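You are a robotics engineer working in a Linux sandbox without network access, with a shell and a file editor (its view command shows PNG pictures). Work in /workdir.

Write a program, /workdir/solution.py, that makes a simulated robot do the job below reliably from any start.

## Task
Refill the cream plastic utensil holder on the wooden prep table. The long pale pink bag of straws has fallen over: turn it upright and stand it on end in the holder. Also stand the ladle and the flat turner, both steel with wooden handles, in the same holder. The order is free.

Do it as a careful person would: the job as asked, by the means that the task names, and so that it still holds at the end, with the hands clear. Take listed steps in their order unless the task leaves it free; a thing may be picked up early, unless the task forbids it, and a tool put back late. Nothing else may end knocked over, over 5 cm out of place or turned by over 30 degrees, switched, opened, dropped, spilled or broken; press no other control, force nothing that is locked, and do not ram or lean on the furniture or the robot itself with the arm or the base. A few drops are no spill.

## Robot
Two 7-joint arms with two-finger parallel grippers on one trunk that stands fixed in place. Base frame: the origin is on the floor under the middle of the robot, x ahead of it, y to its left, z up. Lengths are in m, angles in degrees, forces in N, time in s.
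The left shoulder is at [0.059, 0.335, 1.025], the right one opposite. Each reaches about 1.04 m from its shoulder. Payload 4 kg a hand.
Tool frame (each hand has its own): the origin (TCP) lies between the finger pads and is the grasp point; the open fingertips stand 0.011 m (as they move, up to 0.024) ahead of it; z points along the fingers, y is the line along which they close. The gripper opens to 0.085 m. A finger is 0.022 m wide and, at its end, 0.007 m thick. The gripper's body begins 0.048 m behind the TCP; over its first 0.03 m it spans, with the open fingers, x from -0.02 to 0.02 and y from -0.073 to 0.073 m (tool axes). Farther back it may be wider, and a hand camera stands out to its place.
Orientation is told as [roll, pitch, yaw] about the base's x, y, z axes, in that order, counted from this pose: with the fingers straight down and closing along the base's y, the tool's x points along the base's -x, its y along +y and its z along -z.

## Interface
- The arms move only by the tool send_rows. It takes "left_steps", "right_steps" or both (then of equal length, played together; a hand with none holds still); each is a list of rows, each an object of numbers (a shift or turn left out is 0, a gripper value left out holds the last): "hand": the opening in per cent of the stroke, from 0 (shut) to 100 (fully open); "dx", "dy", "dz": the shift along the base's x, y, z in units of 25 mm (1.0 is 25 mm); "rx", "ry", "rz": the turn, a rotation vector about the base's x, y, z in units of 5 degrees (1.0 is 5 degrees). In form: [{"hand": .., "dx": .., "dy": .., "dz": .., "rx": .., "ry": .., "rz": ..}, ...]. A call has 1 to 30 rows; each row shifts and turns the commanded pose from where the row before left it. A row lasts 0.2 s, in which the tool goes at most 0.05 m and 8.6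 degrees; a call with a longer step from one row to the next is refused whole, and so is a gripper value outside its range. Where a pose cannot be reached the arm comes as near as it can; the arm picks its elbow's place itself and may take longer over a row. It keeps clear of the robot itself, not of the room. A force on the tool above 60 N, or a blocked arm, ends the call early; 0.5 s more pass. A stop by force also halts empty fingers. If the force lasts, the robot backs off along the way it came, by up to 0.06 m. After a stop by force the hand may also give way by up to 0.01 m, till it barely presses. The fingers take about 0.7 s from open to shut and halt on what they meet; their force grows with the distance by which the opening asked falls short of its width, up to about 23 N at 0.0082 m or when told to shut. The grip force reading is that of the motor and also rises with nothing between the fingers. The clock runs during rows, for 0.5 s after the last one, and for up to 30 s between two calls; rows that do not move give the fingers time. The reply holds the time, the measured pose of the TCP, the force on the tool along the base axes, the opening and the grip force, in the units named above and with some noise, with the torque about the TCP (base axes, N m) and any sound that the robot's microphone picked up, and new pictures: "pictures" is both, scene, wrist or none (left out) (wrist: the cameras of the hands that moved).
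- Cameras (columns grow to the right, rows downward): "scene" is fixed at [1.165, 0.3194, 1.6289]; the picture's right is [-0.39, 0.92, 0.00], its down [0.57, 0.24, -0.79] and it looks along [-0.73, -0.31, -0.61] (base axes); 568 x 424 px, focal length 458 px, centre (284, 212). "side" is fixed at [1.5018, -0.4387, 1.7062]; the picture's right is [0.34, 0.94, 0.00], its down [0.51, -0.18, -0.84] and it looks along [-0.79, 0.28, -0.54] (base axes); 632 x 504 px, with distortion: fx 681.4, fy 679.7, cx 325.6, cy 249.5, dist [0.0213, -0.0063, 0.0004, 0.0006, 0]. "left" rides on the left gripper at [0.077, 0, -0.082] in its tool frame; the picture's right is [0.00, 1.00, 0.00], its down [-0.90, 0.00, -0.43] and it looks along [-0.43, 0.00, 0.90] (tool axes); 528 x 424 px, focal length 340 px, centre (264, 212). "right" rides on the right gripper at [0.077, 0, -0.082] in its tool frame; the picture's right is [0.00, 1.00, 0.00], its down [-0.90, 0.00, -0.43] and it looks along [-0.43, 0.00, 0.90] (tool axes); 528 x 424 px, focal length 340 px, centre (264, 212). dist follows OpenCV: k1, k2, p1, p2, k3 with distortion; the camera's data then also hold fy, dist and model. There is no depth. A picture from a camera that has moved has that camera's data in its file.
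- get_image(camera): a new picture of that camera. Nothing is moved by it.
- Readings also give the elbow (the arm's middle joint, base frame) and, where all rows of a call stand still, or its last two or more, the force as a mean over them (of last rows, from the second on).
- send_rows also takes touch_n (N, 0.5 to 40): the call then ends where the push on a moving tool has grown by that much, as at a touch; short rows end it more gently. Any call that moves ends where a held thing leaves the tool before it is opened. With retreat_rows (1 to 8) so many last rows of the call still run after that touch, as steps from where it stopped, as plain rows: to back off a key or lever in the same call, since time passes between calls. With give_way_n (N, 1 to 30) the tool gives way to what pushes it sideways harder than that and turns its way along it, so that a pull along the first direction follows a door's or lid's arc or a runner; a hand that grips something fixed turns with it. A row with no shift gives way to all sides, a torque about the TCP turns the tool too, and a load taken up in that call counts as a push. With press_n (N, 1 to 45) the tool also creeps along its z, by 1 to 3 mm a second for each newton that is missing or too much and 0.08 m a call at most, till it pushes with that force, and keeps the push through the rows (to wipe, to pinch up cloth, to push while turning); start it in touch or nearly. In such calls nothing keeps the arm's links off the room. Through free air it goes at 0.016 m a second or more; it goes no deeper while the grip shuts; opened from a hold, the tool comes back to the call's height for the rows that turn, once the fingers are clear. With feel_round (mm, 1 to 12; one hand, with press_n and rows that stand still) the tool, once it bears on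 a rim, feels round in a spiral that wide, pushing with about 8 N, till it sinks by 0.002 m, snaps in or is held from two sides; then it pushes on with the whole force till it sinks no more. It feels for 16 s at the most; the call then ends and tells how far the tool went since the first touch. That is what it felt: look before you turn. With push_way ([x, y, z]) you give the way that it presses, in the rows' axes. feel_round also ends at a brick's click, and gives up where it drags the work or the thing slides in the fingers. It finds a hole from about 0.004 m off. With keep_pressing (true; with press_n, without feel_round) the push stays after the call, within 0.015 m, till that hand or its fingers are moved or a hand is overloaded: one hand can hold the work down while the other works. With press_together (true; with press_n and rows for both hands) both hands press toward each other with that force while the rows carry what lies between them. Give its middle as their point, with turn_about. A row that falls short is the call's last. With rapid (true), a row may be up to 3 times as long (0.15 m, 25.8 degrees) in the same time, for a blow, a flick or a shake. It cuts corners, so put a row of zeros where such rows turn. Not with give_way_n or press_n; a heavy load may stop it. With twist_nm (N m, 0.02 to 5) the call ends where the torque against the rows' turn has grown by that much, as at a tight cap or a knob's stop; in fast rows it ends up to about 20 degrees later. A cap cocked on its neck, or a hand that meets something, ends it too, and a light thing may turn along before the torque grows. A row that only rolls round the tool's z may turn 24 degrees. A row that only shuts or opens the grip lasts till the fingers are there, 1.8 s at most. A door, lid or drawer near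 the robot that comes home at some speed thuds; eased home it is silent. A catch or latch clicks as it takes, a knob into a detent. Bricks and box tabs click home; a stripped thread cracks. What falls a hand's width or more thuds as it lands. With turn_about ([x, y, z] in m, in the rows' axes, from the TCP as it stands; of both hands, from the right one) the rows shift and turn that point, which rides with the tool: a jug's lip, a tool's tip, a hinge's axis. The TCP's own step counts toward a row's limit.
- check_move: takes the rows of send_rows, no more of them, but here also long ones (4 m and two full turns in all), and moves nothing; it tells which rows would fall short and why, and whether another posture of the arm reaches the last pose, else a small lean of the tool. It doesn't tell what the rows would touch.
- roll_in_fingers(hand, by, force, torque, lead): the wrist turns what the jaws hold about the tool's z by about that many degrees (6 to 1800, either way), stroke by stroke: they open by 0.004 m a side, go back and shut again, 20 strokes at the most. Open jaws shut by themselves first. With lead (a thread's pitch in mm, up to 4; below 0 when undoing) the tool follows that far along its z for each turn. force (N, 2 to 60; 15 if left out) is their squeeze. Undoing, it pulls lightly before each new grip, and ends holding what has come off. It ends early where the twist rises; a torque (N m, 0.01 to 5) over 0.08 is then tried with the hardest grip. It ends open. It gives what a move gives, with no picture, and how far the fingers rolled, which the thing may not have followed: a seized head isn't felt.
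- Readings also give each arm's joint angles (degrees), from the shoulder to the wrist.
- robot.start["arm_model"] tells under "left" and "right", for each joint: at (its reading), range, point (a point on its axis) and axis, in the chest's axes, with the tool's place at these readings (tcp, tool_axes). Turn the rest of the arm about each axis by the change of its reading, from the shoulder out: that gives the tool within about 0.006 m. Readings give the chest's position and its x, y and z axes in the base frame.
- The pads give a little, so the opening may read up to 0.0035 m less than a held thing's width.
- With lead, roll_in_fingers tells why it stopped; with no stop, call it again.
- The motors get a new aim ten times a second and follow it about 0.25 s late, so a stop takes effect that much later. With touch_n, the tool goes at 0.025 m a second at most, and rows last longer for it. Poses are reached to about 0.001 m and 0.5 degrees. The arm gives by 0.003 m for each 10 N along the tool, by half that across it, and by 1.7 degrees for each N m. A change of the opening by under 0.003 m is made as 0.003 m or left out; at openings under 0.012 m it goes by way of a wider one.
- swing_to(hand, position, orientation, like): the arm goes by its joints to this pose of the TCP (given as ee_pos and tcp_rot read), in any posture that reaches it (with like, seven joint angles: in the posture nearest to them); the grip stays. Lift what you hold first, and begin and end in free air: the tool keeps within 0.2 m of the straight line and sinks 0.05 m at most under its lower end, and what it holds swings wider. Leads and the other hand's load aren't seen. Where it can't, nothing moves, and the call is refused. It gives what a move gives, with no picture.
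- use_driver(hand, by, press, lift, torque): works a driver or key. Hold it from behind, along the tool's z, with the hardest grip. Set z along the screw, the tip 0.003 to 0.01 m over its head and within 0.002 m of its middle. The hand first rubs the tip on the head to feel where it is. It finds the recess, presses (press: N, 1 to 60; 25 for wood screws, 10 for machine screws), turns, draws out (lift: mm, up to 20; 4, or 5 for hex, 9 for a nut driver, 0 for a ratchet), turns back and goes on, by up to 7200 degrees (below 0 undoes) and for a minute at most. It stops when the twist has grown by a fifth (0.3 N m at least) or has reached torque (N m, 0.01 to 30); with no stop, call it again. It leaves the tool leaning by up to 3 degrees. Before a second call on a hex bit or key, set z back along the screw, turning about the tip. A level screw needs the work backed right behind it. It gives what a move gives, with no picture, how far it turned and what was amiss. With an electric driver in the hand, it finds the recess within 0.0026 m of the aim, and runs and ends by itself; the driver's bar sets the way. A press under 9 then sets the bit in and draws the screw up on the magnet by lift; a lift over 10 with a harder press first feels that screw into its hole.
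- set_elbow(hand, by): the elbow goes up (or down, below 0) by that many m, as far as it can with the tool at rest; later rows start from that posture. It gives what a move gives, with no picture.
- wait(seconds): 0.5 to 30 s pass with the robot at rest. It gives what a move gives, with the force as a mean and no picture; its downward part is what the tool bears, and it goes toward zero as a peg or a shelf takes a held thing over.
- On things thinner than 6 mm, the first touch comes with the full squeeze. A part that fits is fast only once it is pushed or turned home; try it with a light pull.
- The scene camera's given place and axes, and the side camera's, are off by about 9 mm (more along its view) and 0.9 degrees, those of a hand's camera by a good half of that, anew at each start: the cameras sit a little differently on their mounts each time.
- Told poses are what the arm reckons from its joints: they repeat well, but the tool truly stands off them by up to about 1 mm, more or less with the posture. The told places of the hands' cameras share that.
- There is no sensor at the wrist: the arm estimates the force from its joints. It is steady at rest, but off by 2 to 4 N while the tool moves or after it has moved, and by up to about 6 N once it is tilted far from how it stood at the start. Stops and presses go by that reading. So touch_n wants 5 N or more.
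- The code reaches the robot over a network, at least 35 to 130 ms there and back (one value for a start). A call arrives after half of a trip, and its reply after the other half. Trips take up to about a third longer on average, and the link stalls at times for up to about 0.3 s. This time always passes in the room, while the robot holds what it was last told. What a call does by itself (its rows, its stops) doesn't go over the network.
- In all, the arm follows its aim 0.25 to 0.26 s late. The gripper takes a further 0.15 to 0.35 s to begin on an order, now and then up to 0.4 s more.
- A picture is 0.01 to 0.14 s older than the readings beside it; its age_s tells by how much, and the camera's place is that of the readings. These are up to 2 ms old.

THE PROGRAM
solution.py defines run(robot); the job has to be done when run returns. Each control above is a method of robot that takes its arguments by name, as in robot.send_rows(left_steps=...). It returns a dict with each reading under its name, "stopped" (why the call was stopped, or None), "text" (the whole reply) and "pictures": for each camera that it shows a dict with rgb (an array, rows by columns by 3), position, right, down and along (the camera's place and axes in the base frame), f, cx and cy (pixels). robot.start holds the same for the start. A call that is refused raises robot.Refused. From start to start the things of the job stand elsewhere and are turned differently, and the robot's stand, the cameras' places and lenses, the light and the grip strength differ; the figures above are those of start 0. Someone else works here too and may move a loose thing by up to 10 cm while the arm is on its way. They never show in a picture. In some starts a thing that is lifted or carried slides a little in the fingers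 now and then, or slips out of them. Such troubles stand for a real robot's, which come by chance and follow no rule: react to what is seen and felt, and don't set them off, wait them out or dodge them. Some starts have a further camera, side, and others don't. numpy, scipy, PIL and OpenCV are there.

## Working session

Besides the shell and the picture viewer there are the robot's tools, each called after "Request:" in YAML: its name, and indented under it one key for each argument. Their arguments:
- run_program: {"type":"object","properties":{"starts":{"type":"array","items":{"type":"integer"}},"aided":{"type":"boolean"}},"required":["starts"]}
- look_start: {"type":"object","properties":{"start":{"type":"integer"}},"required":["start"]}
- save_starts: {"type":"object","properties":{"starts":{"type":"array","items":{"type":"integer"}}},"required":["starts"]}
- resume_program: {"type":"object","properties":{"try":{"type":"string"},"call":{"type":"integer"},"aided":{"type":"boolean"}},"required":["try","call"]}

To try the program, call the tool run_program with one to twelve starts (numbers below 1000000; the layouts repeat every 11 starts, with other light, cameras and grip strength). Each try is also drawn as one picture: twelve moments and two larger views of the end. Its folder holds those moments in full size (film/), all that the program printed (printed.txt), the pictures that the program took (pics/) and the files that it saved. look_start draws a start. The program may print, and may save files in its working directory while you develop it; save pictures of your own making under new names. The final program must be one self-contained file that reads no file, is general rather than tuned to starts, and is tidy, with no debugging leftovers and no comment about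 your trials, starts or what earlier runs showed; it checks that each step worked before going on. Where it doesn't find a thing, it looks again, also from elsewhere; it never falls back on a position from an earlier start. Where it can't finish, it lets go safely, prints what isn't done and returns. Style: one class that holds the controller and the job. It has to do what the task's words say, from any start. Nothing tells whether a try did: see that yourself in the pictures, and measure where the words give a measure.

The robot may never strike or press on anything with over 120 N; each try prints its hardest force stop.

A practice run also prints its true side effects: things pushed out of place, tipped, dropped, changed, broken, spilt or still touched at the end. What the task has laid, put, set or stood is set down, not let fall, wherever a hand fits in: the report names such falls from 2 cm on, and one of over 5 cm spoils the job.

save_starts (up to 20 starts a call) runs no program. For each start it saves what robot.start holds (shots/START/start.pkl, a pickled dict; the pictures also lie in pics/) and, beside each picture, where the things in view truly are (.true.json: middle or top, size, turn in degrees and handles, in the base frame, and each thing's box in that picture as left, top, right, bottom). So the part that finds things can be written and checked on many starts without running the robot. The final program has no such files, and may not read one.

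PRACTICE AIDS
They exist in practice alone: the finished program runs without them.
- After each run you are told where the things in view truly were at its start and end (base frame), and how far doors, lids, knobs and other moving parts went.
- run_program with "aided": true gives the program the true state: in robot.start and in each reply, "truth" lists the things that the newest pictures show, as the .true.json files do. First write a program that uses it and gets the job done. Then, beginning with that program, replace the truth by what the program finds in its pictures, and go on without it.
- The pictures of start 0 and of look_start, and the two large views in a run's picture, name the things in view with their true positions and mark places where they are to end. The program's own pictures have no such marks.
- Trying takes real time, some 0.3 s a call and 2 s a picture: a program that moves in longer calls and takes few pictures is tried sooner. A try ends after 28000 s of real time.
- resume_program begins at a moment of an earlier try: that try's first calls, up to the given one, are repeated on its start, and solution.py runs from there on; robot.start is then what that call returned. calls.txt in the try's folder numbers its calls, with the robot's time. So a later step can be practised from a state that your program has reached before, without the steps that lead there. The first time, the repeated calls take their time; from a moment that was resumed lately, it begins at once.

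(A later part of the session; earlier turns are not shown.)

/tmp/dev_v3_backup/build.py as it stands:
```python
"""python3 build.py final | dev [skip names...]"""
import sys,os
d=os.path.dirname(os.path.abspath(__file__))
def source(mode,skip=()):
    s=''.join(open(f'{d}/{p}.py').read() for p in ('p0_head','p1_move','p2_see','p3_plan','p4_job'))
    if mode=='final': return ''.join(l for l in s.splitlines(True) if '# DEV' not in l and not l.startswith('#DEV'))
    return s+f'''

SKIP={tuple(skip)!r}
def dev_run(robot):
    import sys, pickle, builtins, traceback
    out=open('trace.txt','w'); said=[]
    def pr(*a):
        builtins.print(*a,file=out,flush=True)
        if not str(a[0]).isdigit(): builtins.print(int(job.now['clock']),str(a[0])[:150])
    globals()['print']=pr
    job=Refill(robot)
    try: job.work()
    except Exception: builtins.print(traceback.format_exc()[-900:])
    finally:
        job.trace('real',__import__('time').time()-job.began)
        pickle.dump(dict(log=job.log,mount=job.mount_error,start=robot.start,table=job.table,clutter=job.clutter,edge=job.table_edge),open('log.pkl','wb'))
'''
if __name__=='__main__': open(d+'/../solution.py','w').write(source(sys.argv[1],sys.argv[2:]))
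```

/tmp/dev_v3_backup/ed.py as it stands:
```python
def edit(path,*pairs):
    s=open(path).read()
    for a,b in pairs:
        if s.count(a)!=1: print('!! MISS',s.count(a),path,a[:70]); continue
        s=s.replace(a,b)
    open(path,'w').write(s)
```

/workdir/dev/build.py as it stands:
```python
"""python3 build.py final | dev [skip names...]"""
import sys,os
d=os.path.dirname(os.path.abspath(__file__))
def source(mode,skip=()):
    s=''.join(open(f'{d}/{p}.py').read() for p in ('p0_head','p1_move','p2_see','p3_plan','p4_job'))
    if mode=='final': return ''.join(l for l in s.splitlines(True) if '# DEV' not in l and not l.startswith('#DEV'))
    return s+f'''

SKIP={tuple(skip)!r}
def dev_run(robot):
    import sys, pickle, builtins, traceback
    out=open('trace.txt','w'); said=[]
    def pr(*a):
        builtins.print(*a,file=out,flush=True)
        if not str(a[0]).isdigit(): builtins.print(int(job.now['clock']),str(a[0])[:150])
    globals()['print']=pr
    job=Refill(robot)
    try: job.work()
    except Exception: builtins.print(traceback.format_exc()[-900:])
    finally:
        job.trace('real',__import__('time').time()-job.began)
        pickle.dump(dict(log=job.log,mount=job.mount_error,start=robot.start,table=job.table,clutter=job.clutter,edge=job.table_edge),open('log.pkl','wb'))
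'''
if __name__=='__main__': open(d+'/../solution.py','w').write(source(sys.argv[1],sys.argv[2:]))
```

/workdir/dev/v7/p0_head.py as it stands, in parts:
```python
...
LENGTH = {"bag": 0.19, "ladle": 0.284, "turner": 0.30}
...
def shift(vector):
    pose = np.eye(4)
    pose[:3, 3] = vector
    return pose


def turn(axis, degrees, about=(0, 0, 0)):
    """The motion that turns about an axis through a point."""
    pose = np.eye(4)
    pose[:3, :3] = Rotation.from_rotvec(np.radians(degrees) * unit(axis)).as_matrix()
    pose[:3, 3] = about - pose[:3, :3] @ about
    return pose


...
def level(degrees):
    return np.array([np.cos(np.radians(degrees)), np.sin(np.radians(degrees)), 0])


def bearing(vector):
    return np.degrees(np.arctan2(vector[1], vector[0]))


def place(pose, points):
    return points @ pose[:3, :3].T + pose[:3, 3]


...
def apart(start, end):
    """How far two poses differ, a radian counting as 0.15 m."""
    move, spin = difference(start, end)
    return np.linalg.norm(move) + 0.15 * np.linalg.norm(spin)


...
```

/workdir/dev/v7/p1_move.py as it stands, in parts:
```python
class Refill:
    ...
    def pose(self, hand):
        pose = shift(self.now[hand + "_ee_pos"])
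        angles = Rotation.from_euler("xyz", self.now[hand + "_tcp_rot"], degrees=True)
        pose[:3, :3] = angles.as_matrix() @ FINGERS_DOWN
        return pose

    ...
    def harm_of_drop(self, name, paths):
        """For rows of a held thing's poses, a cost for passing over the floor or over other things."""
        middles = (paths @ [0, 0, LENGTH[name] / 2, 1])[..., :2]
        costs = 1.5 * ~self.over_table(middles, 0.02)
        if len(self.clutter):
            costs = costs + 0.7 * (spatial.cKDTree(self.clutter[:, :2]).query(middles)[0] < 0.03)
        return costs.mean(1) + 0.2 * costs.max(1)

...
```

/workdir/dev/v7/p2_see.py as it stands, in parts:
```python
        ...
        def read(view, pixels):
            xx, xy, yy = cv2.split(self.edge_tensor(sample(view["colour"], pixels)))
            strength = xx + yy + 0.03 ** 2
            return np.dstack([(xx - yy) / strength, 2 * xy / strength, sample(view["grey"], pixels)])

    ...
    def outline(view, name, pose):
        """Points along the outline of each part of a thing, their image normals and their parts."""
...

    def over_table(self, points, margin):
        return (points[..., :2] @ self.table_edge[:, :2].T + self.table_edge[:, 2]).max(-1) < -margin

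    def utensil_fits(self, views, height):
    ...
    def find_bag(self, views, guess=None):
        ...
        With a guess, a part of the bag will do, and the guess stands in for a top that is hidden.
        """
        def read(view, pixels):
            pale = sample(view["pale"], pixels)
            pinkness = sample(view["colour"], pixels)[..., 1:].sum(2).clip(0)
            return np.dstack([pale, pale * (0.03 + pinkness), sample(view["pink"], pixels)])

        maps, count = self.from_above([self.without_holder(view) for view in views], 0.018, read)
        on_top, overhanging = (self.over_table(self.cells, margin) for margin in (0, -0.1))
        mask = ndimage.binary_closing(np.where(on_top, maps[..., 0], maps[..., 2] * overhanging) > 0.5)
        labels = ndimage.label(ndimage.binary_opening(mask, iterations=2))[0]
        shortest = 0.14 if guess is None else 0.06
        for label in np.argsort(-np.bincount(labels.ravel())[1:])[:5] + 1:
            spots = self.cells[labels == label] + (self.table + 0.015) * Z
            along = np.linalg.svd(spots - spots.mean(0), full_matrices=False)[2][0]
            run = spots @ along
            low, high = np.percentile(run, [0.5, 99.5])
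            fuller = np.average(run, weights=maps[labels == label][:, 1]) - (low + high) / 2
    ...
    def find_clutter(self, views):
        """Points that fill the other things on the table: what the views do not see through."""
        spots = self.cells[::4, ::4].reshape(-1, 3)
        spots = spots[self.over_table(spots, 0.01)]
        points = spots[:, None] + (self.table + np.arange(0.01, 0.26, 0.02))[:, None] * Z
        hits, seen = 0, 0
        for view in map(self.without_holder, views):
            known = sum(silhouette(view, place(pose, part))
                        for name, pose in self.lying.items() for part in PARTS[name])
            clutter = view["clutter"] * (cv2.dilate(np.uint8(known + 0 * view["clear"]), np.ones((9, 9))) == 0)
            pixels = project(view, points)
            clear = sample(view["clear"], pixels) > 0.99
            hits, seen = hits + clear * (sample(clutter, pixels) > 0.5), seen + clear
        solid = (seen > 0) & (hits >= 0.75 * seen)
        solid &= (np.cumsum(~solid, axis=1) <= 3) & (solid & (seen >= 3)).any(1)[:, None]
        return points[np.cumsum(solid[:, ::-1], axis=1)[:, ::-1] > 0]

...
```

```bash
cd /workdir/dev; cat p3_plan.py
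```

```text
    # ---------------------------------------------------------------- planning

    def obstacles(self, *left_out):
        """Points on everything that is known to be on the table, but for the named things."""
        poses = {name: self.holder @ pose for name, pose in self.inside.items()}
        poses.update(self.lying, holder=self.holder)
        return np.concatenate([self.clutter] + [place(pose, SURFACE[name]) for name, pose in poses.items()
                                                if name not in left_out and pose is not None])

    def grasp(self, name, pose, distance, tilt, camera_side):
        """The tool's pose with the fingertips round a lying thing, at a distance from its top."""
        along = unit(pose[:3, 2] * [1, 1, 0])
        spot = place(pose, (LENGTH[name] - distance) * Z) - (0.011 if name == "bag" else 0.007) * Z
        spot[2] = max(spot[2], self.table + 0.002)
        tool = turn(np.cross(Z, along), tilt, spot) @ frame(spot + TIPS, -Z, camera_side * along)
        return raised(tool, 0.011 * np.sin(np.radians(abs(tilt))))

    def top_grasps(self, name):
        """Grasps (distance, tilt, camera side, cost) by which a thing can be stood in the holder."""
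        if name == "bag":
            return [(0.023, 15, 1, 0), (0.021, 8, 1, 0.2), (0.019, 0, 1, 0.5)]
        return [(0.035, tilt, side, (tilt - 10) ** 2 / 1000 + 0.2 * (side < 0))
                for tilt, side in ((20, 1), (30, 1), (10, 1), (0, 1), (30, -1), (20, -1), (10, -1))]

    def middle_grasps(self, name):
        """Grasps by which a thing can be laid down elsewhere."""
        distances = (0.1, 0.08, 0.12, 0.06, 0.14) if name == "bag" else (0.085, 0.05, 0.02, 0.13, 0.17)
        return [(distance, tilt, side, 0.15 * rank + abs(tilt) / 100)
                for rank, distance in enumerate(distances) for tilt in (0, 15, -15) for side in (1, -1)]

    def picks(self, name, pose, grasps, least_gap):
        """The options for taking up a lying thing. A grasp that has been tried before costs more."""
        options, obstacles = [], self.obstacles(name)
        for *shape, cost in grasps:
            tool = self.grasp(name, pose, *shape)
            gap = clearance(tool, APPROACH[name], obstacles)
            cost += 0.2 * self.grasps_tried.count((name, *shape))
            if gap > least_gap:
                options.append(([raised(tool, HOVER), tool, raised(tool, HOVER)],
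                                cost + 40 * max(0, 0.025 - gap),
                                {"shape": tuple(shape), "grip": between(tool, pose)}))
        return sorted(options, key=lambda option: option[1])[:7]

    def slots(self, name):
        """Poses in the holder's frame in which a thing will stay standing, each with a cost.

        The bag stands at one end. A utensil stands on its head at the other end and leans on a
        long wall; the ladle leans best with its bowl open to the middle, and toward a corner.
        """
        if name == "bag":
            return [(turn(Z, end) @ shift([0.0435, 0, RIM - 0.022]) @ turn(Y, 5)
                     @ frame(-0.171 * Z, Z, -X), 0) for end in (0, 180)]
        poses = {(wall, swing, face, along): self.leaning(name, wall, swing, face, along)
                 for wall, swing, face, along in itertools.product(
                     (1, -1), (0, 15, -15, 30, -30), (1, -1), np.linspace(-0.034, 0.034, 9))}
        costs = {key: self.crowding(name, pose) + abs(key[1]) / 100 + 0.4 * (pose[2, 2] < 0.98)
                 for key, pose in poses.items()}
        least, best = min(costs.values()), {}
        for key, pose in poses.items():
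            blocked = sum(np.linalg.norm(foot - pose[:2, 3]) < 0.015 for foot in self.blocked)
            cost = costs[key] - least + blocked
            if costs[key] < least + 1.5 and cost < best.get(key[:3], (None, np.inf))[1]:
                best[key[:3]] = pose, cost
        return list(best.values())

    @staticmethod
    def leaning(name, wall, swing, face, along):
        """The pose of a utensil that stands in the holder and leans on one of its long walls."""
        outward = level(90 * wall + swing)
        lean = 5 if name == "turner" else 7 if face < 0 else 13
        pose = turn(np.cross(Z, outward), lean) @ frame(0 * Z, Z, face * outward)
        if name == "ladle":
            poise = np.degrees(pose[0, :3] @ LADLE_POISE) * np.sign(along)
            pose = turn(Y, max(2, 4 - poise) * np.sign(along)) @ pose
        pose = raised(pose, FLOOR - place(pose, SURFACE[name])[:, 2].min())
        at_rim = place(pose, box((-0.004, 0.004), (-0.009, 0.009), (RIM - pose[2, 3],)))
        pose[:2, 3] = along, wall * (INNER[1] - 0.0015 - (wall * at_rim[:, 1]).max())
        return pose

    def crowding(self, name, pose):
        """A cost for what a utensil's head comes close to on its way down to a pose in the holder."""
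        points = place(pose, SURFACE[name])
        head = points[points[:, 2] < 0.08, :2]
        cost = 200 * max(0, 0.005 - (INNER - np.abs(head)).min()) + 8 * (0.034 - abs(pose[0, 3]))
        others = [(place(known, SURFACE[other]), 2.5) for other, known in self.inside.items()]
        for spots, weight in (*others, (self.straws, 5)):
            if len(spots):
                gaps = spatial.distance.cdist(head, spots[:, :2]).min(1)
                nearness = np.clip(1.3 - gaps / 0.007, 0, 1)
                cost += nearness.max() + weight * nearness.mean()
        return cost

    def insertions(self, name, grip, slots):
        """The options for standing a held thing in the holder and drawing the hand away."""
        obstacles = self.obstacles(name, "holder" if name == "bag" else None)
        options = []
        for slot, cost in slots:
            tool = self.holder @ slot @ np.linalg.inv(grip)
            last = tool @ turn(Y, LEAST_TILT - USUAL_TILT, TIPS) if name == "bag" else tool
            poses = [raised(tool, ENTRY), raised(tool, ENTRY / 2), tool, raised(last, CLEAR), raised(tool, LEAVE)]
            gap = min(clearance(pose, 0.045, obstacles) for pose in poses[2:4])
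            near_wall = (tool[:3, 2] * [1, 1, 0]) @ (self.holder @ slot)[:3, 2] < 0
            if gap > (-0.004 if self.holding else 0.003):
                options.append((poses, cost + 40 * max(0, 0.012 - gap) + (name == "ladle" and near_wall),
                                {"slot": slot, "grip": grip}))
        return options

    def free_places(self, name):
        """Poses near a lying thing, nearest first, in which there would be room round its top."""
        pose, obstacles = self.lying[name], self.obstacles(name)
        ground = spatial.cKDTree(obstacles[:, :2])
        middle, steps = place(pose, LENGTH[name] / 2 * Z), np.linspace(-0.21, 0.21, 15)
        changes = [(5 * np.hypot(x, y) + 5 * max(x, 0) + abs(yaw) / 200, x, y, yaw)
                   for x, y, yaw in itertools.product(steps, steps, range(-150, 181, 30))]
        for cost, x, y, yaw in sorted(changes)[1:]:
            laid = shift([x, y, 0]) @ turn(Z, yaw, middle) @ pose
            points = place(laid, SURFACE[name][::4])
            gaps = (clearance(self.grasp(name, laid, *grasp[:3]), APPROACH[name], obstacles)
                    for grasp in self.top_grasps(name)[:3])
            if (self.over_table(points, 0.02).all() and np.abs(points[:, 1]).max() < 0.62
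                    and ground.query(points[:, :2])[0].min() > 0.02 and any(gap > 0.025 for gap in gaps)):
                yield laid, cost

    def better_places(self, name, slots):
        """Those of the free places from which a hand could stand the thing in the holder."""
        for laid, cost in itertools.islice(self.free_places(name), 60):
            if ways := self.ways_in(name, laid, slots):
                yield laid, cost + min(way["cost"] for way in ways)

    def layings(self, name, grip, places):
        """The options for laying a held thing down at one of the places."""
        obstacles, options = self.obstacles(name), []
        for laid, cost in places:
            tool = laid @ np.linalg.inv(grip)
            gap = clearance(tool, APPROACH[name], obstacles)
            if gap > 0.005:
                options.append(([raised(tool, HOVER), tool, raised(tool, HOVER)],
                                cost + 40 * max(0, 0.025 - gap), {"laid": laid}))
        return options

    def viewpoints(self, target, distance, elevations):
        """Tool poses whose camera looks at the target, upright or upside down."""
        for yaw, elevation, roll in itertools.product(range(0, 360, 15), elevations, (1, -1)):
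            back = turn(level(yaw - 90), elevation)[:3, :3] @ level(yaw)
            camera = frame(target + distance * back, -back, roll * level(yaw + 90))
            yield camera @ np.linalg.inv(CAMERA_MOUNT)

    def post_watcher(self, way):
        """Put the idle hand where its camera sees the holder, and the held thing from the side."""
        hand, hinge = OTHER[way["hand"]], way["end"][:3, 1]
        for distance in (0.46, 0.6):
            goals = []
            for tool in self.viewpoints(place(self.holder, (RIM + 0.05) * Z), distance, (20, 32, 44)):
                side_on = abs(np.cross(Z, tool[:3, 1]) @ hinge) if "slot" in way else 1
                goals.append((tool, 3 * max(0, 0.75 - side_on)))
            if self.travel(hand, goals, way["swept"]):
                return True
        return False

    def choose(self, ways):
        """The best of the ways that is within reach, with the other hand posted to watch."""
        for way in sorted(ways, key=lambda way: way["cost"])[:8]:
            if self.post_watcher(way) and self.in_reach(way["hand"], np.concatenate(way["legs"])):
                self.trace("watch", self.pose(OTHER[way["hand"]])[:3, 3], self.pose(OTHER[way["hand"]])[:3, 2], np.cross(Z, self.pose(OTHER[way["hand"]])[:3, 1]) @ way["end"][:3, 1])  # DEV
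                self.trace("way", way["hand"], way["cost"], way.get("shape"), "heading", bearing(way["end"][:3, 2]), way["slot"][:3, 3] if "slot" in way else place(way["laid"], 0.12 * Z))  # DEV
                return way
        return None

    def ways(self, name, picks, options):
        """Each hand's best whole ways: to one of the picks, then to one of options(way)."""
        ways = []
        for hand, side in zip(HANDS, (1, -1)):
            own = [(poses, cost + 5 * max(0, -side * poses[1][1, 3]), notes) for poses, cost, notes in picks]
            ways += self.extend(self.extend([self.way_so_far(hand)], lambda _: own), options, name)
        return ways

    def ways_in(self, name, pose, slots):
        """The ways to take a thing that lies at a pose by its top and to stand it in the holder."""
        def options(way):
            return self.insertions(name, BAG_GRIP if name == "bag" else way["grip"], slots)

        return self.ways(name, self.picks(name, pose, self.top_grasps(name), 0.012), options)
```

```bash
cd /workdir/dev; cat p4_job.py; cat exp_bag.py; cat t34.py
```

```text
    # ---------------------------------------------------------------- taking stock

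    def tour(self, offset):
        """Pictures of the whole table from both hands."""
        self.rest()
        views = [self.look(hand) for hand in HANDS]
        for position, yaw, pitch in TOUR[1:]:
            stop = np.add(position, offset)
            self.play({hand: [self.tour_pose(hand, stop, yaw, pitch)] for hand in HANDS}, 0.9)
            views += [self.look(hand) for hand in HANDS]
        return views

    def take_stock(self):
        """Find the holder, what stands in it and what lies on the table, looking again if need be."""
        views = []
        for offset in ((0, 0, 0), (0, 0.16, 0.02), (-0.06, -0.04, 0.06)):
            first = not views and self.holder is None
            if first:
                views = [self.make_view(hand, self.robot.start["pictures"][hand]) for hand in HANDS]
            views += self.tour(offset)
            for hand in HANDS if first else ():
                self.calibrate(hand, [view for view in views if view["camera"] == hand])
            if not self.attempt(self.find_holder, views):
                continue
            if self.table_edge is None:
                self.find_table(views)
                self.align_scene_camera()
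            found = self.find_utensils(views, set(UTENSILS) - self.standing)
            found["bag"] = self.find_bag(views)
            self.lying = {name: pose for name, pose in found.items()
                          if pose is not None and name not in self.standing}
            self.inside = {name: pose for name, pose in self.inside.items() if name not in self.lying}
            self.clutter = self.find_clutter(views)
            if len(self.lying) < len(LENGTH):
                self.check_holder([])
            if all(name in self.lying or name in self.standing for name in LENGTH):
                return

    def look_into_holder(self):
        """Pictures of the holder's mouth from several sides, steeply from above."""
        views, target = [], place(self.holder, RIM * Z)
        for hand in sorted(HANDS, key=lambda hand: np.linalg.norm(self.pose(hand)[:3, 3] - target)):
            start = self.pose(hand)
            for _ in range(3):
                goals = [(tool, apart(start, tool))
                         for tool in self.viewpoints(target, 0.3, (62, 74, 84))
                         if all(np.linalg.norm((tool @ CAMERA_MOUNT - view["pose"])[:3, 3]) > 0.1
                                for view in views)]
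                if not self.travel(hand, goals):
                    break
                views.append(self.look(hand))
            if len(views) >= 2:
                break
            self.rest()
        return views

    def check_holder(self, side_views):
        """Look in the holder for all that does not lie on the table, and note how it stands."""
        views = self.look_into_holder()
        self.find_holder(views + side_views)
        self.standing = set()
        for name in sorted(set(UTENSILS) - set(self.lying), key=lambda name: (name not in self.inside, name)):
            pose = self.find_utensil_inside(views + side_views, name)
            if pose is not None:
                self.inside[name] = pose
                self.standing.add(name)
        straws = self.find_bag_inside(views)
        self.trace("straws", len(straws), *([straws.min(0), straws.mean(0), straws.max(0)] if len(straws) else []))  # DEV
        if "bag" in self.lying:
            self.straws = np.empty((0, 3))
        elif len(straws) > 100:
            self.straws = straws
            low, high = np.percentile(straws, [2, 98], axis=0)
            if high[2] > 0.125 and high[0] - low[0] < 0.097:
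                self.standing.add("bag")

    # ---------------------------------------------------------------- the job

    def look_again(self, name, hand):
        """The pose of the thing under a hand. It is an error if it has been moved far."""
        view, old = self.look(hand), self.lying[name]
        if name == "bag":
            pose = self.find_bag([view], old)
        else:
            support, pose = self.best_fit([self.without_holder(view)], name, [old], self.flat_twists)
            self.trace("again", name, support, apart(old, pose))  # DEV
            pose = pose if support > 0.5 else None
        top = shift((LENGTH[name] - 0.03) * Z)
        if pose is None or apart(old @ top, pose @ top) > 0.03:
            raise RuntimeError(f"the {name} is no longer where it was")
        return pose

    def watch_holder(self, hand):
        """Make sure, with the idle hand's camera, that the holder is where the hand expects it."""
        if self.find_holder([self.look(OTHER[hand])]) > 2 * MOVED:
            raise RuntimeError("the holder has been moved")

    def shut(self, hand):
        """Shut the fingers. Where they stall on thin film with little force, they pinch anew."""
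        self.grip(hand, 0)
        for _ in range(3):
            if self.opening(hand) < 0.008 and self.now[hand + "_grasp_force"] < 14:
                self.grip(hand, 0.008)
                self.grip(hand, 0)

    def pick(self, name, way, gently=False):
        """Take a lying thing up and carry it to the first of the way's straight poses."""
        hand, distance = way["hand"], way["shape"][0]
        self.move(hand, way["legs"][0][:WAYPOINTS], opening=STROKE)
        for height in (0.12, 0.045):
            self.lying[name] = self.look_again(name, hand)
            tool = self.grasp(name, self.lying[name], *way["shape"])
            self.move(hand, [raised(tool, height)], opening=APPROACH[name])
        self.watch_holder(hand)
        self.look_again(name, hand)
        self.grasps_tried.append((name, *way["shape"]))
        if self.feel(hand, tool) > 0.008:
            raise RuntimeError(f"the fingers met something over the {name}")
        if gently:
            self.grip(hand, 0.02)
        else:
            self.shut(hand)
        self.holding, self.trail = (name, hand), []
        least, most = GRIP_WIDTH["bag" if name == "bag" else "handle" if distance < HANDLE_LENGTH else "shaft"]
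        if not least < self.opening(hand) < most:
            raise RuntimeError(f"the fingers did not close on the {name}")
        self.move(hand, [raised(tool, HOVER)], 0.6)
        self.move(hand, way["legs"][1][:WAYPOINTS], 0.7)

    def line_up(self, name, hand, grip):
        """Carry a held thing to above the best place for it in the holder. Returns the way."""
        slots = self.slots(name)
        way = self.choose(self.extend([self.way_so_far(hand)],
                                      lambda _: self.insertions(name, grip, slots), name))
        if way is None:
            raise RuntimeError(f"the {name} cannot be lined up with the holder")
        self.move(hand, way["legs"][0][:WAYPOINTS], 0.6)
        return way

    def aim(self, name, way):
        """Over the holder, see how the thing sits in the hand. Returns the way that puts it in."""
        hand = way["hand"]
        for _ in range(4):
            self.now.update(self.robot.wait(seconds=0.8))
            views = [self.look(camera) for camera in (OTHER[hand], hand)]
            self.find_holder(views)
            grip = BAG_GRIP if name == "bag" else self.find_in_hand(views[:1], name, hand, way["grip"])
            if grip is None or self.opening(hand) < EMPTY:
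                raise RuntimeError(f"the {name} is not seen in the hand")
            for poses, _, notes in self.insertions(name, grip, [(way["slot"], 0)]):
                if apart(self.pose(hand), poses[0]) < 0.02 and self.in_reach(hand, poses):
                    return dict(way, poses=poses, **notes)
            way = self.line_up(name, hand, grip)
        raise RuntimeError(f"the {name} does not keep still in the hand")

    def enter_bag(self, hand, ground):
        """Let the bag's foot into the holder, once it hangs still over the mouth.

        Returns how far the foot hangs ahead of the fingertips, along the x of the ground frame.
        """
        for _ in range(3):
            hangs = []
            for _ in range(4):
                self.now.update(self.robot.wait(seconds=0.8))
                tips = place(between(ground, self.pose(hand)), TIPS)
                feet = place(np.linalg.inv(ground), self.find_foot(hand))
                hangs += list(feet - tips)
                ahead, aside, _ = np.mean(hangs[-6:], axis=0)
                offset = np.array([min(0, BAG_SPOT - ahead - tips[0]), -0.7 * aside - tips[1], 0])
                self.trace("hang", np.rint(1000 * (feet - tips).mean(0)), "tips", np.rint(1000 * tips[:2]), "swing", round(1000 * spatial.distance.pdist(feet).max()), "->", np.rint(1000 * offset[:2]))  # DEV
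                if np.abs(offset).max() > 0.004:
                    self.move(hand, [shift(ground[:3, :3] @ offset) @ self.pose(hand)], 0.1)
                elif spatial.distance.pdist(feet).max() < 0.01:
                    break
            entry = self.pose(hand)
            self.move(hand, [raised(entry, -0.14)], 0.3)
            if self.bag_goes_in(hand):
                return ahead
            self.move(hand, [entry], 0.2)
        raise RuntimeError("the bag does not go into the holder")

    def lower_bag(self, way):
        """Stand the bag on the holder's floor, lean it on the end wall ahead, and let go of it.

        The hand turns as near to upright as the bag's hang allows, which lets it reach deeper. Below
        the rim its linkage would wedge between the long walls, so the fingers part only a little
        until the linkage is out.
        """
        way = self.aim("bag", way)
        hand, (_, _, usual, out, above) = way["hand"], way["poses"]
        ground = frame(self.holder[:3, 3], Z, usual[:3, 2])
        spare = place(between(ground, usual), TIPS)[0] + self.enter_bag(hand, ground) - BAG_SPOT
        tilt = np.clip(USUAL_TILT - (spare + 0.006) / BAG_SWING, LEAST_TILT, MOST_TILT)
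        depth = min(DEEPEST, headroom(tilt) - headroom(USUAL_TILT))
        goal = raised(usual @ turn(Y, tilt - USUAL_TILT, TIPS), -depth)
        short = max(0, spare + BAG_SWING * (tilt - USUAL_TILT))
        landing, descent = (shift(-length * ground[:3, 0]) @ goal for length in (short, max(short, 0.008)))
        self.trace("hang spare", spare, "tilt", tilt, "depth", depth, "short", short)  # DEV
        self.move(hand, [raised(descent, depth + 0.05)], 0.2)
        if any(self.feel(hand, pose) > 0.012 for pose in (raised(descent, depth + 0.01), landing, goal)):
            raise RuntimeError("something is in the bag's way in the holder")
        self.holding, self.straws = None, place(way["slot"], SURFACE["bag"])
        self.grip(hand, 0.0125)
        self.move(hand, [raised(out, 0.003 - CLEAR)], 0.2)
        self.grip(hand, 0.035)
        self.move(hand, [out], 0.2)
        self.move(hand, [above], opening=STROKE)

    def lower_utensil(self, name, way):
        """Let a utensil down until its head bears on the holder's floor, and let go of it."""
        for tolerance in (0.02, 0.02, 0.035, 0.035):
            way = self.aim(name, way)
            hand, (entry, _, goal, _, above) = way["hand"], way["poses"]
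            self.move(hand, [entry], 0.3)
            if self.feel(hand, raised(goal, -0.015)) < 0.015 + tolerance:
                break
            self.blocked.append(way["slot"][:2, 3])
            self.play({hand: [entry]}, 0.3)
            if self.opening(hand) < EMPTY:
                raise RuntimeError(f"the {name} has slipped from the hand")
            way = self.line_up(name, hand, way["grip"])
        else:
            raise RuntimeError(f"something is in the {name}'s way in the holder")
        self.watch_holder(hand)
        self.holding, self.inside[name], self.blocked = None, way["slot"], []
        self.grip(hand, APPROACH[name])
        self.move(hand, [raised(self.pose(hand), 0.07)], 0.3)
        self.move(hand, [above], opening=STROKE)

    def put_in(self, name):
        """One try at standing a thing in the holder, or at making it ready to be taken."""
        self.rest()
        slots = self.slots(name)
        way = self.choose(self.ways_in(name, self.lying[name], slots))
        if way is None:
            self.lay_aside(name, slots)
            return
        self.pick(name, way)
        if name == "bag":
            self.lower_bag(way)
        else:
            self.lower_utensil(name, way)
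        del self.lying[name]
        self.check_holder([self.look(camera) for camera in HANDS])
        if name not in self.standing:
            raise RuntimeError(f"the {name} is not seen in the holder")

    def lay_aside(self, name, slots):
        """Lay a thing down at a place from which it can be taken by its top and put in."""
        picks = self.picks(name, self.lying[name], self.middle_grasps(name), 0)
        places, way = self.better_places(name, slots), None
        while way is None:
            some = list(itertools.islice(places, 5)) if picks else []
            if not some:
                self.order.sort(key=lambda other: other == name)
                raise RuntimeError(f"there is no way to take the {name} yet")
            way = self.choose(self.ways(name, picks, lambda way: self.layings(name, way["grip"], some)))
        self.pick(name, way, gently=name == "bag")
        hand, (_, down, up) = way["hand"], way["poses"]
        self.move(hand, [raised(down, 0.1)], 0.6)
        if self.feel(hand, down) > 0.015:
            raise RuntimeError(f"something is in the way where the {name} was to lie")
        self.holding, self.lying[name] = None, way["laid"]
        self.grip(hand, APPROACH[name])
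        self.move(hand, [up])

    def let_go(self):
        """After trouble: lay what is still in the hand back where it came from."""
        if not self.holding:
            return
        (name, hand), self.holding = self.holding, None
        if self.trail and self.opening(hand) > EMPTY:
            self.play({hand: [*self.trail[:0:-1], raised(self.trail[0], 0.1)]}, 0.6)
        if self.trail and self.opening(hand) > EMPTY:
            self.feel(hand, self.trail[0])
        if not self.trail or self.opening(hand) > EMPTY:
            self.grip(hand, APPROACH[name])

    def attempt(self, step, *arguments):
        """Run a step. Returns whether it went through, and tells what was amiss if not."""
        try:
            step(*arguments)
        except (RuntimeError, ValueError, cv2.error, self.robot.Refused) as trouble:
            if isinstance(trouble, (ValueError, cv2.error)): print("0", __import__("traceback").format_exc())  # DEV
            print(f"Trouble: {trouble}")
            return False
        return True

    def work(self):
        tries = dict.fromkeys(LENGTH, 0)
        self.attempt(self.take_stock)
        while todo := [name for name in self.order if name in self.lying and tries[name] < TRIES]:
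            if todo[0] in SKIP: tries[todo[0]] = 99; continue  # DEV
            tries[todo[0]] += 1
            self.trace("==", todo[0], "real", __import__("time").time() - self.began)  # DEV
            if not self.attempt(self.put_in, todo[0]):
                self.attempt(self.let_go)
                self.attempt(self.take_stock)
        self.attempt(self.rest)
        undone = ", ".join(name for name in LENGTH if name not in self.standing)
        print(f"Not seen standing in the holder: {undone}" if undone else "All three stand in the holder.")


def run(robot):
    return dev_run(robot)  # DEV
    Refill(robot).work()
"""exp_bag.py RUN -> solution.py that runs lower_bag from the moment before aim; prints the call to resume from"""
import sys,build,pickle,re
run=sys.argv[1]
D=pickle.load(open(f'/workdir/runs/{run}/log.pkl','rb')); L=D['log']
i=[k for k,e in enumerate(L) if L[k-1]['by']=='aim' and e['by']!='aim' and e['holding'] and e['holding'][0]=='bag' and e['cam']!='scene'][int(__import__('os').environ.get('N',-1))]; e=L[i]; hand='left' if e['cam']=='right' else 'right'
calls=[l.split() for l in open(f'/workdir/runs/{run}/calls.txt') if l.split() and l.split()[0].isdigit()]
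c=[int(x[0]) for x in calls if x[3]=='wait' and float(x[1])<=e['st']['clock']+0.2][-1]-1
st={k:v for k,v in D['start'].items() if k not in('pictures','truth')}
blob=pickle.dumps(dict(start=st,mount=D['mount'],table=D['table'],clutter=D['clutter'],edge=D['edge'],holder=e['holder'],hand=hand,H=([t for x in L for t in x['truth'] or [] if t['name']=='utensil holder']+[dict(centre=e['holder'][:3,3].tolist(),yaw=float(__import__('numpy').degrees(__import__('numpy').arctan2(e['holder'][1,0],e['holder'][0,0]))))])[0]))
src=build.source('dev')+f'''
def dev_run(robot):
    import pickle,builtins,types
    D=pickle.loads({blob!r}); now=dict(robot.start)
    class R:
        start=dict(D['start']); Refused=robot.Refused
        def __getattr__(s,k): return getattr(robot,k)
    j=Refill(R()); j.now.update({{k:v for k,v in now.items()}}); j.mount_error=D['mount']; j.table=D['table']; j.clutter=D['clutter']; j.table_edge=D['edge']; j.holder=D['holder']; hand=D['hand']
    j.trace=lambda *w: builtins.print(*[np.round(x,3) if isinstance(x,(float,np.ndarray)) else x for x in w]) if w[0] in('hang','hang spare','stopped','short') else None
    slot=min((s for s,_ in j.slots('bag')),key=lambda s:apart(j.pose(hand),raised(j.holder@s@np.linalg.inv(BAG_GRIP),ENTRY)))
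    j.holding=('bag',hand); j.move(hand,[raised(j.holder@slot@np.linalg.inv(BAG_GRIP),ENTRY)],0.5)
    F=frame(np.array([*D['H']['centre'][:2],.784]),Z,level(D['H']['yaw']))
    if F[:3,0]@(j.pose(hand)[:3,2])<0: F=F@turn(Z,180)
    Fi=np.linalg.inv(F); ims=[]
    def see(tag):
        s=robot.get_image(camera='scene'); b=[t for t in s.get('truth') or [] if t['name']=='straw bag']; h=[t for t in s.get('truth') or [] if t['name']=='utensil holder']
        if not b: b=[t for t in (robot.get_image(camera=hand).get('truth') or [])+(robot.get_image(camera=OTHER[hand]).get('truth') or []) or [] if t['name']=='straw bag']
        mm=lambda p:np.rint(1000*place(Fi,np.array(p))).astype(int).tolist()
        builtins.print(tag,'tips',mm(place(j.pose(hand),TIPS)),'tilt',round(np.degrees(np.arccos(min(1,-j.pose(hand)[2,2])))),'op',round(j.opening(hand)*1000),*(['c',mm(b[0]['centre']),'x',min(mm(p)[0] for p in b[0]['corners']),max(mm(p)[0] for p in b[0]['corners']),'top',round(1000*(b[0]['top_z']-.784))] if b else []),*(['H',mm(h[0]['centre'])[:2]] if h else []))
    def wrap(n):
        f=getattr(j,n)
        def g(*a,**k):
            r=f(*a,**k)
            if n!='move' or j.pose(hand)[2,3]<1.0: see(n)
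            return r
        setattr(j,n,g)
    for n in('move','feel','grip'): wrap(n)
    j.holding=('bag',hand)
    {sys.argv[2] if len(sys.argv)>2 else 'pass'}
    j.lower_bag(dict(hand=hand,slot=slot,grip=BAG_GRIP)); robot.wait(seconds=1); see('end'); pickle.dump(dict(D,log=j.log),open('log.pkl','wb'))
'''
open('/workdir/solution.py','w').write(src); print(run,'call',c)
"""true bag in the holder's frame over time (aided runs)"""
from rp import *
import sys
for run in sys.argv[1:]:
  for d in sorted(glob.glob(f'/workdir/runs/{run}'),key=lambda d:(len(d),d)):
    j,L=load(d.split('/')[-1]); last=None; F=None; out=[]
    for e in L:
        if e['by']=='bag_goes_in':
            hand=OTHER[e['cam']]; j.now.update(e['st']); F=frame(e['holder'][:3,3]*[1,1,0]+0.784*Z,Z,j.pose(hand)[:3,2])
        b=[t for t in e['truth'] or [] if t['name']=='straw bag']
        if F is None or not b or b[0]['centre'][2]>0.95: continue
        c=np.rint(1000*place(np.linalg.inv(F),np.array(b[0]['centre']))).astype(int); C=np.rint(1000*place(np.linalg.inv(F),np.array(b[0]['corners']))).astype(int)
        if last is None or np.abs(c-last).max()>3: out.append(f"{e['st']['clock']:.0f}s c{c} x{C[:,0].min()}..{C[:,0].max()} top{1000*(b[0]['top_z']-.784):.0f}"); last=c
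    print(d[-3:],*out,sep=' | ')
```

```bash
cd /workdir/dev; cat tplan.py; cat tp.sh; cat tr.sh; cat ed.py
```

```text
from fake import *
import traceback
SOFT=1
def setup(s,verbose):
    j=make(s,verbose); T=truth(s); P=true_poses(T)
    j.holder=P.pop('holder'); j.lying=P; j.clutter=true_clutter(T)
    edge=j.holder[0,3]-0.09 if 0 else 0.40
    j.table_edge=spatial.ConvexHull(np.array([[edge,-.7],[edge,.7],[1.2,.7],[1.2,-.7]])).equations
    j.clutter,j.table_edge=pickle.load(open('clutter.pkl','rb'))[s%11]
    j.look=lambda c:None; j.look_again=lambda n,h:j.lying[n]; j.find_holder=lambda v:0
    j.find_in_hand=lambda v,n,h,g:g; j.find_hang=lambda h:(j.pose(h)[:3,3]-0.15*Z-0.025*level(bearing(j.pose(h)[:3,2])),9+(35-tilt_of(j.pose(h)))*0.6-(14 if SOFT else 0),0); j.bag_goes_in=lambda h:True
    j.find_utensil_inside=lambda v,n:j.inside[n]; j.find_bag_inside=lambda v:j.straws if len(j.straws)>2000 or not len(j.straws) else np.repeat(j.straws,4,0)
    def look_in():
        j.make_view=None
        j.look=lambda h:{'pose':j.pose(h)@CAMERA_MOUNT}
        v=Refill.look_into_holder(j); j.look=lambda c:None
        if len(v)<3: print('   only',len(v),'views into the holder')
        return v
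    j.look_into_holder=look_in
    choose=j.choose; why=[]
    for fn in ('post_watcher','in_reach'):
        def wrap(f,fn):
            def g(*a):
                r=f(*a)
                if not r and sys._getframe(1).f_code.co_name=='choose': why.append(fn[3])
                return r
            return g
        setattr(j,fn,wrap(getattr(j,fn),fn))
    def ch(ways):
        name=j.cur
        why.clear(); w=choose(ways)
        print('  ',name,len(ways),{k:why.count(k) for k in why} or '',None if w is None else (w['hand'],round(float(w['cost']),2),w.get('shape'),'head',round(bearing(w['end'][:3,2])),'tilt',round(np.degrees(np.arccos(-w['end'][2,2]))),(w['slot'][:3,3] if 'slot' in w else place(w['laid'],LENGTH[name]/2*Z)-place(j.lying[name],LENGTH[name]/2*Z)).round(3).tolist(),w['slot'][:3,2].round(2).tolist() if 'slot' in w else round(bearing(w['laid'][:3,2])-bearing(j.lying[name][:3,2]))))
        if verbose and w and 'slot' in w: print('        watch',j.pose(OTHER[w['hand']])[:3,3].round(2),j.pose(OTHER[w['hand']])[:3,2].round(1),round(abs(np.cross(Z,j.pose(OTHER[w['hand']])[:3,1])@w['end'][:3,1]),2))
        return w
    j.choose=ch
    return j
def job(j):
    j.rest()
    for position,yaw,pitch in TOUR[1:]: j.play({h:[j.tour_pose(h,position,yaw,pitch)] for h in HANDS},0.9)
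    for n in [*LENGTH,*LENGTH]:
        j.cur=n
        for k in range(3):
            if n in j.lying:
                try: j.put_in(n)
                except RuntimeError as e: print('   TROUBLE',n,e); j.holding=None; j.rest(); break
    j.rest()
if __name__=='__main__':
    for s in map(int,sys.argv[1:]):
        t=time.process_time(); print('start',s); j=setup(s,len(sys.argv)==2); job(j)
        print('   clock',round(j.now['clock']),'cpu',round(time.process_time()-t,1),'checks',j.robot.checks,list(j.standing))
python3 tplan.py 0 1 2 3 4 5 > /tmp/a.txt 2>&1 & python3 tplan.py 6 7 8 9 10 > /tmp/b.txt 2>&1; wait; cat /tmp/a.txt /tmp/b.txt | tr -d "',"
python3 trand.py $1 $(( ($1+$2)/2 )) > /tmp/a.txt 2>&1 & python3 trand.py $(( ($1+$2)/2 )) $2 > /tmp/b.txt 2>&1; wait; cat /tmp/a.txt /tmp/b.txt > /tmp/r.txt; echo all $(wc -l < /tmp/r.txt) steps $(grep -o "[blt][LR][0-9]" /tmp/r.txt | wc -l) mean $(grep -o "[blt][LR][0-9.]*" /tmp/r.txt | cut -c3- | awk '{s+=$1}END{print s/NR}'); grep -v " 3 [0-9]*$" /tmp/r.txt | cut -c1-190
def edit(path,*pairs):
    s=open(path).read()
    for a,b in pairs:
        if s.count(a)!=1: print('!! MISS',s.count(a),path,a[:70]); continue
        s=s.replace(a,b)
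    open(path,'w').write(s)
```

```bash
cd /workdir/dev; cat > e.py <<'EOF'
from ed import edit
import re
edit('p2_see.py',
('''    def over_table(self, points, margin):
        return (points[..., :2] @ self.table_edge[:, :2].T + self.table_edge[:, 2]).max(-1) < -margin
''','''    def inland(self, points):
        """How far points lie within the table's outline."""
        return -(points[..., :2] @ self.table_edge[:, :2].T + self.table_edge[:, 2]).max(-1)
'''),
('''        on_top, overhanging = (self.over_table(self.cells, margin) for margin in (0, -0.1))
''','''        on_top, overhanging = (self.inland(self.cells) > margin for margin in (0, -0.1))
'''),
('spots[self.over_table(spots, 0.01)]','spots[self.inland(spots) > 0.01]'))
edit('p1_move.py',
('''a cost for passing over the floor or over other things."""''','''a cost for passing near the table's edge or over things."""'''),
('costs = 1.5 * ~self.over_table(middles, 0.02)','costs = 1.5 * np.clip((0.09 - self.inland(middles)) / 0.09, 0, 1)'))
edit('p3_plan.py',
('''        """Poses near a lying thing, nearest first, in which there would be room round its top."""''',
 '''        """Poses for a lying thing with room round its top, the near ones away from the edge first."""'''),
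('''        changes = [(5 * np.hypot(x, y) + 5 * max(x, 0) + abs(yaw) / 200, x, y, yaw)
                   for x, y, yaw in itertools.product(steps, steps, range(-150, 181, 30))]
        for cost, x, y, yaw in sorted(changes)[1:]:
            laid = shift([x, y, 0]) @ turn(Z, yaw, middle) @ pose
''','''        places = []
        for x, y, yaw in itertools.product(steps, steps, range(-150, 181, 30)):
            laid = shift([x, y, 0]) @ turn(Z, yaw, middle) @ pose
            brink = max(0, 0.11 - self.inland(place(laid, LENGTH[name] * Z)))
            if apart(pose, laid) > 0.01:
                places.append((laid, 5 * np.hypot(x, y) + 5 * max(x, 0) + abs(yaw) / 200 + 15 * brink))
        for laid, cost in sorted(places, key=lambda option: option[1]):
'''),
('(self.over_table(points, 0.02).all() and','(self.inland(points).min() > 0.02 and'))
s=open('tplan.py').read()
s=re.sub(r"j\.find_hang=.*?; j\.bag_goes_in","j.find_foot=lambda h:np.tile(j.pose(h)[:3,3]-0.15*Z+0.0*level(bearing(j.pose(h)[:3,2])),(3,1)); j.bag_goes_in",s)
open('tplan.py','w').write(s)
EOF
python3 e.py; grep -n over_table *.py | grep -v "^sol_\|^e.py" | cut -c1-100; time sh tp.sh | grep -v "^   ladle\|^   turner" | cut -c1-170
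```

```text
trand.py:8:        return j.over_table(pts,0.005).all() and spatial.cKDTree(ob[:,:2]).query(pts[:,:2
tsee.py:20:    im[~j.over_table(j.cells.reshape(-1,3),0).reshape(im.shape[:2])]//=2
start 0
   bag 3  (right 0.53 (0.023 15 1) head 82 tilt 35 [0.029 0.0 0.018] [0.09 0.0 1.0])
   clock 221 cpu 10.0 checks 66 [ladle bag turner]
start 1
   bag 3  (right 1.34 (0.023 15 1) head 95 tilt 35 [0.029 0.0 0.018] [0.09 0.0 1.0])
   clock 236 cpu 8.8 checks 66 [ladle bag turner]
start 2
   bag 0  None
   bag 4  (right 3.72 (0.14 0 1) head 0 tilt 0 [-0.0 0.0 0.0] -120)
   ROOM<0 right [ 34.  25.  62.  47. -25. 117. -18.]
   bag 3  (right 1.28 (0.019 0 1) head 90 tilt 35 [0.029 0.0 0.018] [0.09 0.0 1.0])
   clock 242 cpu 8.2 checks 65 [ladle bag turner]
start 3
   bag 3  (right 0.37 (0.023 15 1) head 21 tilt 35 [0.029 0.0 0.018] [0.09 0.0 1.0])
   ROOM<0 left [  41.   29.   46.   36.  -27.  117. -117.]
   clock 220 cpu 5.5 checks 53 [ladle bag turner]
start 4
   bag 0  None
   bag 16  (right 2.02 (0.1 0 1) head 0 tilt 0 [0.06 -0.03 0.0] 60)
   bag 3  (right 0.39 (0.023 15 1) head -34 tilt 35 [0.029 0.0 0.018] [0.09 0.0 1.0])
   clock 243 cpu 8.4 checks 66 [ladle bag turner]
start 5
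   bag 1  (right 0.8 (0.019 0 1) head 41 tilt 35 [-0.029 0.0 0.018] [-0.09 0.0 1.0])
   only 2 views into the holder
   clock 196 cpu 5.9 checks 52 [ladle bag turner]
start 6
   bag 3  (right 1.53 (0.021 8 1) head 113 tilt 35 [-0.029 0.0 0.018] [-0.09 0.0 1.0])
   clock 191 cpu 5.9 checks 55 [bag turner ladle]
start 7
   bag 3  (right 0.43 (0.023 15 1) head -7 tilt 35 [0.029 0.0 0.018] [0.09 0.0 1.0])
   clock 190 cpu 6.7 checks 54 [bag turner ladle]
start 8
   bag 1  (right 1.56 (0.019 0 1) head -43 tilt 35 [0.029 0.0 0.018] [0.09 0.0 1.0])
   clock 226 cpu 10.6 checks 65 [bag turner ladle]
start 9
   bag 3  (right 0.65 (0.021 8 1) head -13 tilt 35 [0.029 0.0 0.018] [0.09 0.0 1.0])
   clock 194 cpu 5.5 checks 55 [bag turner ladle]
start 10
   bag 1  (right 1.36 (0.019 0 1) head 107 tilt 35 [0.029 0.0 0.018] [0.09 0.0 1.0])
   clock 190 cpu 5.8 checks 55 [bag turner ladle]
real	0m47.500s
user	1m20.742s
sys	0m1.497s
```

```bash
cd /workdir/dev; sed -i 's/j.over_table(pts,0.005).all()/(j.inland(pts)>0.005).all()/' trand.py; sed -i 's/~j.over_table(j.cells.reshape(-1,3),0)/~(j.inland(j.cells.reshape(-1,3))>0)/' tsee.py; python3 build.py dev ladle turner; ls ../shots/2/pics ../shots/4/pics | head; python3 - <<'EOF'
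import cv2,glob,numpy as np
ims=[cv2.imread(glob.glob(f'/workdir/shots/{s}/pics/*scene.png')[0]) for s in (2,4)]
cv2.imwrite('m.png',np.hstack([cv2.resize(i,(760,568)) for i in ims]))
EOF
```

```text
../shots/2/pics:
000_left.json
000_left.png
000_left.true.json
000_right.json
000_right.png
000_right.true.json
000_scene.json
000_scene.png
000_scene.true.json
```

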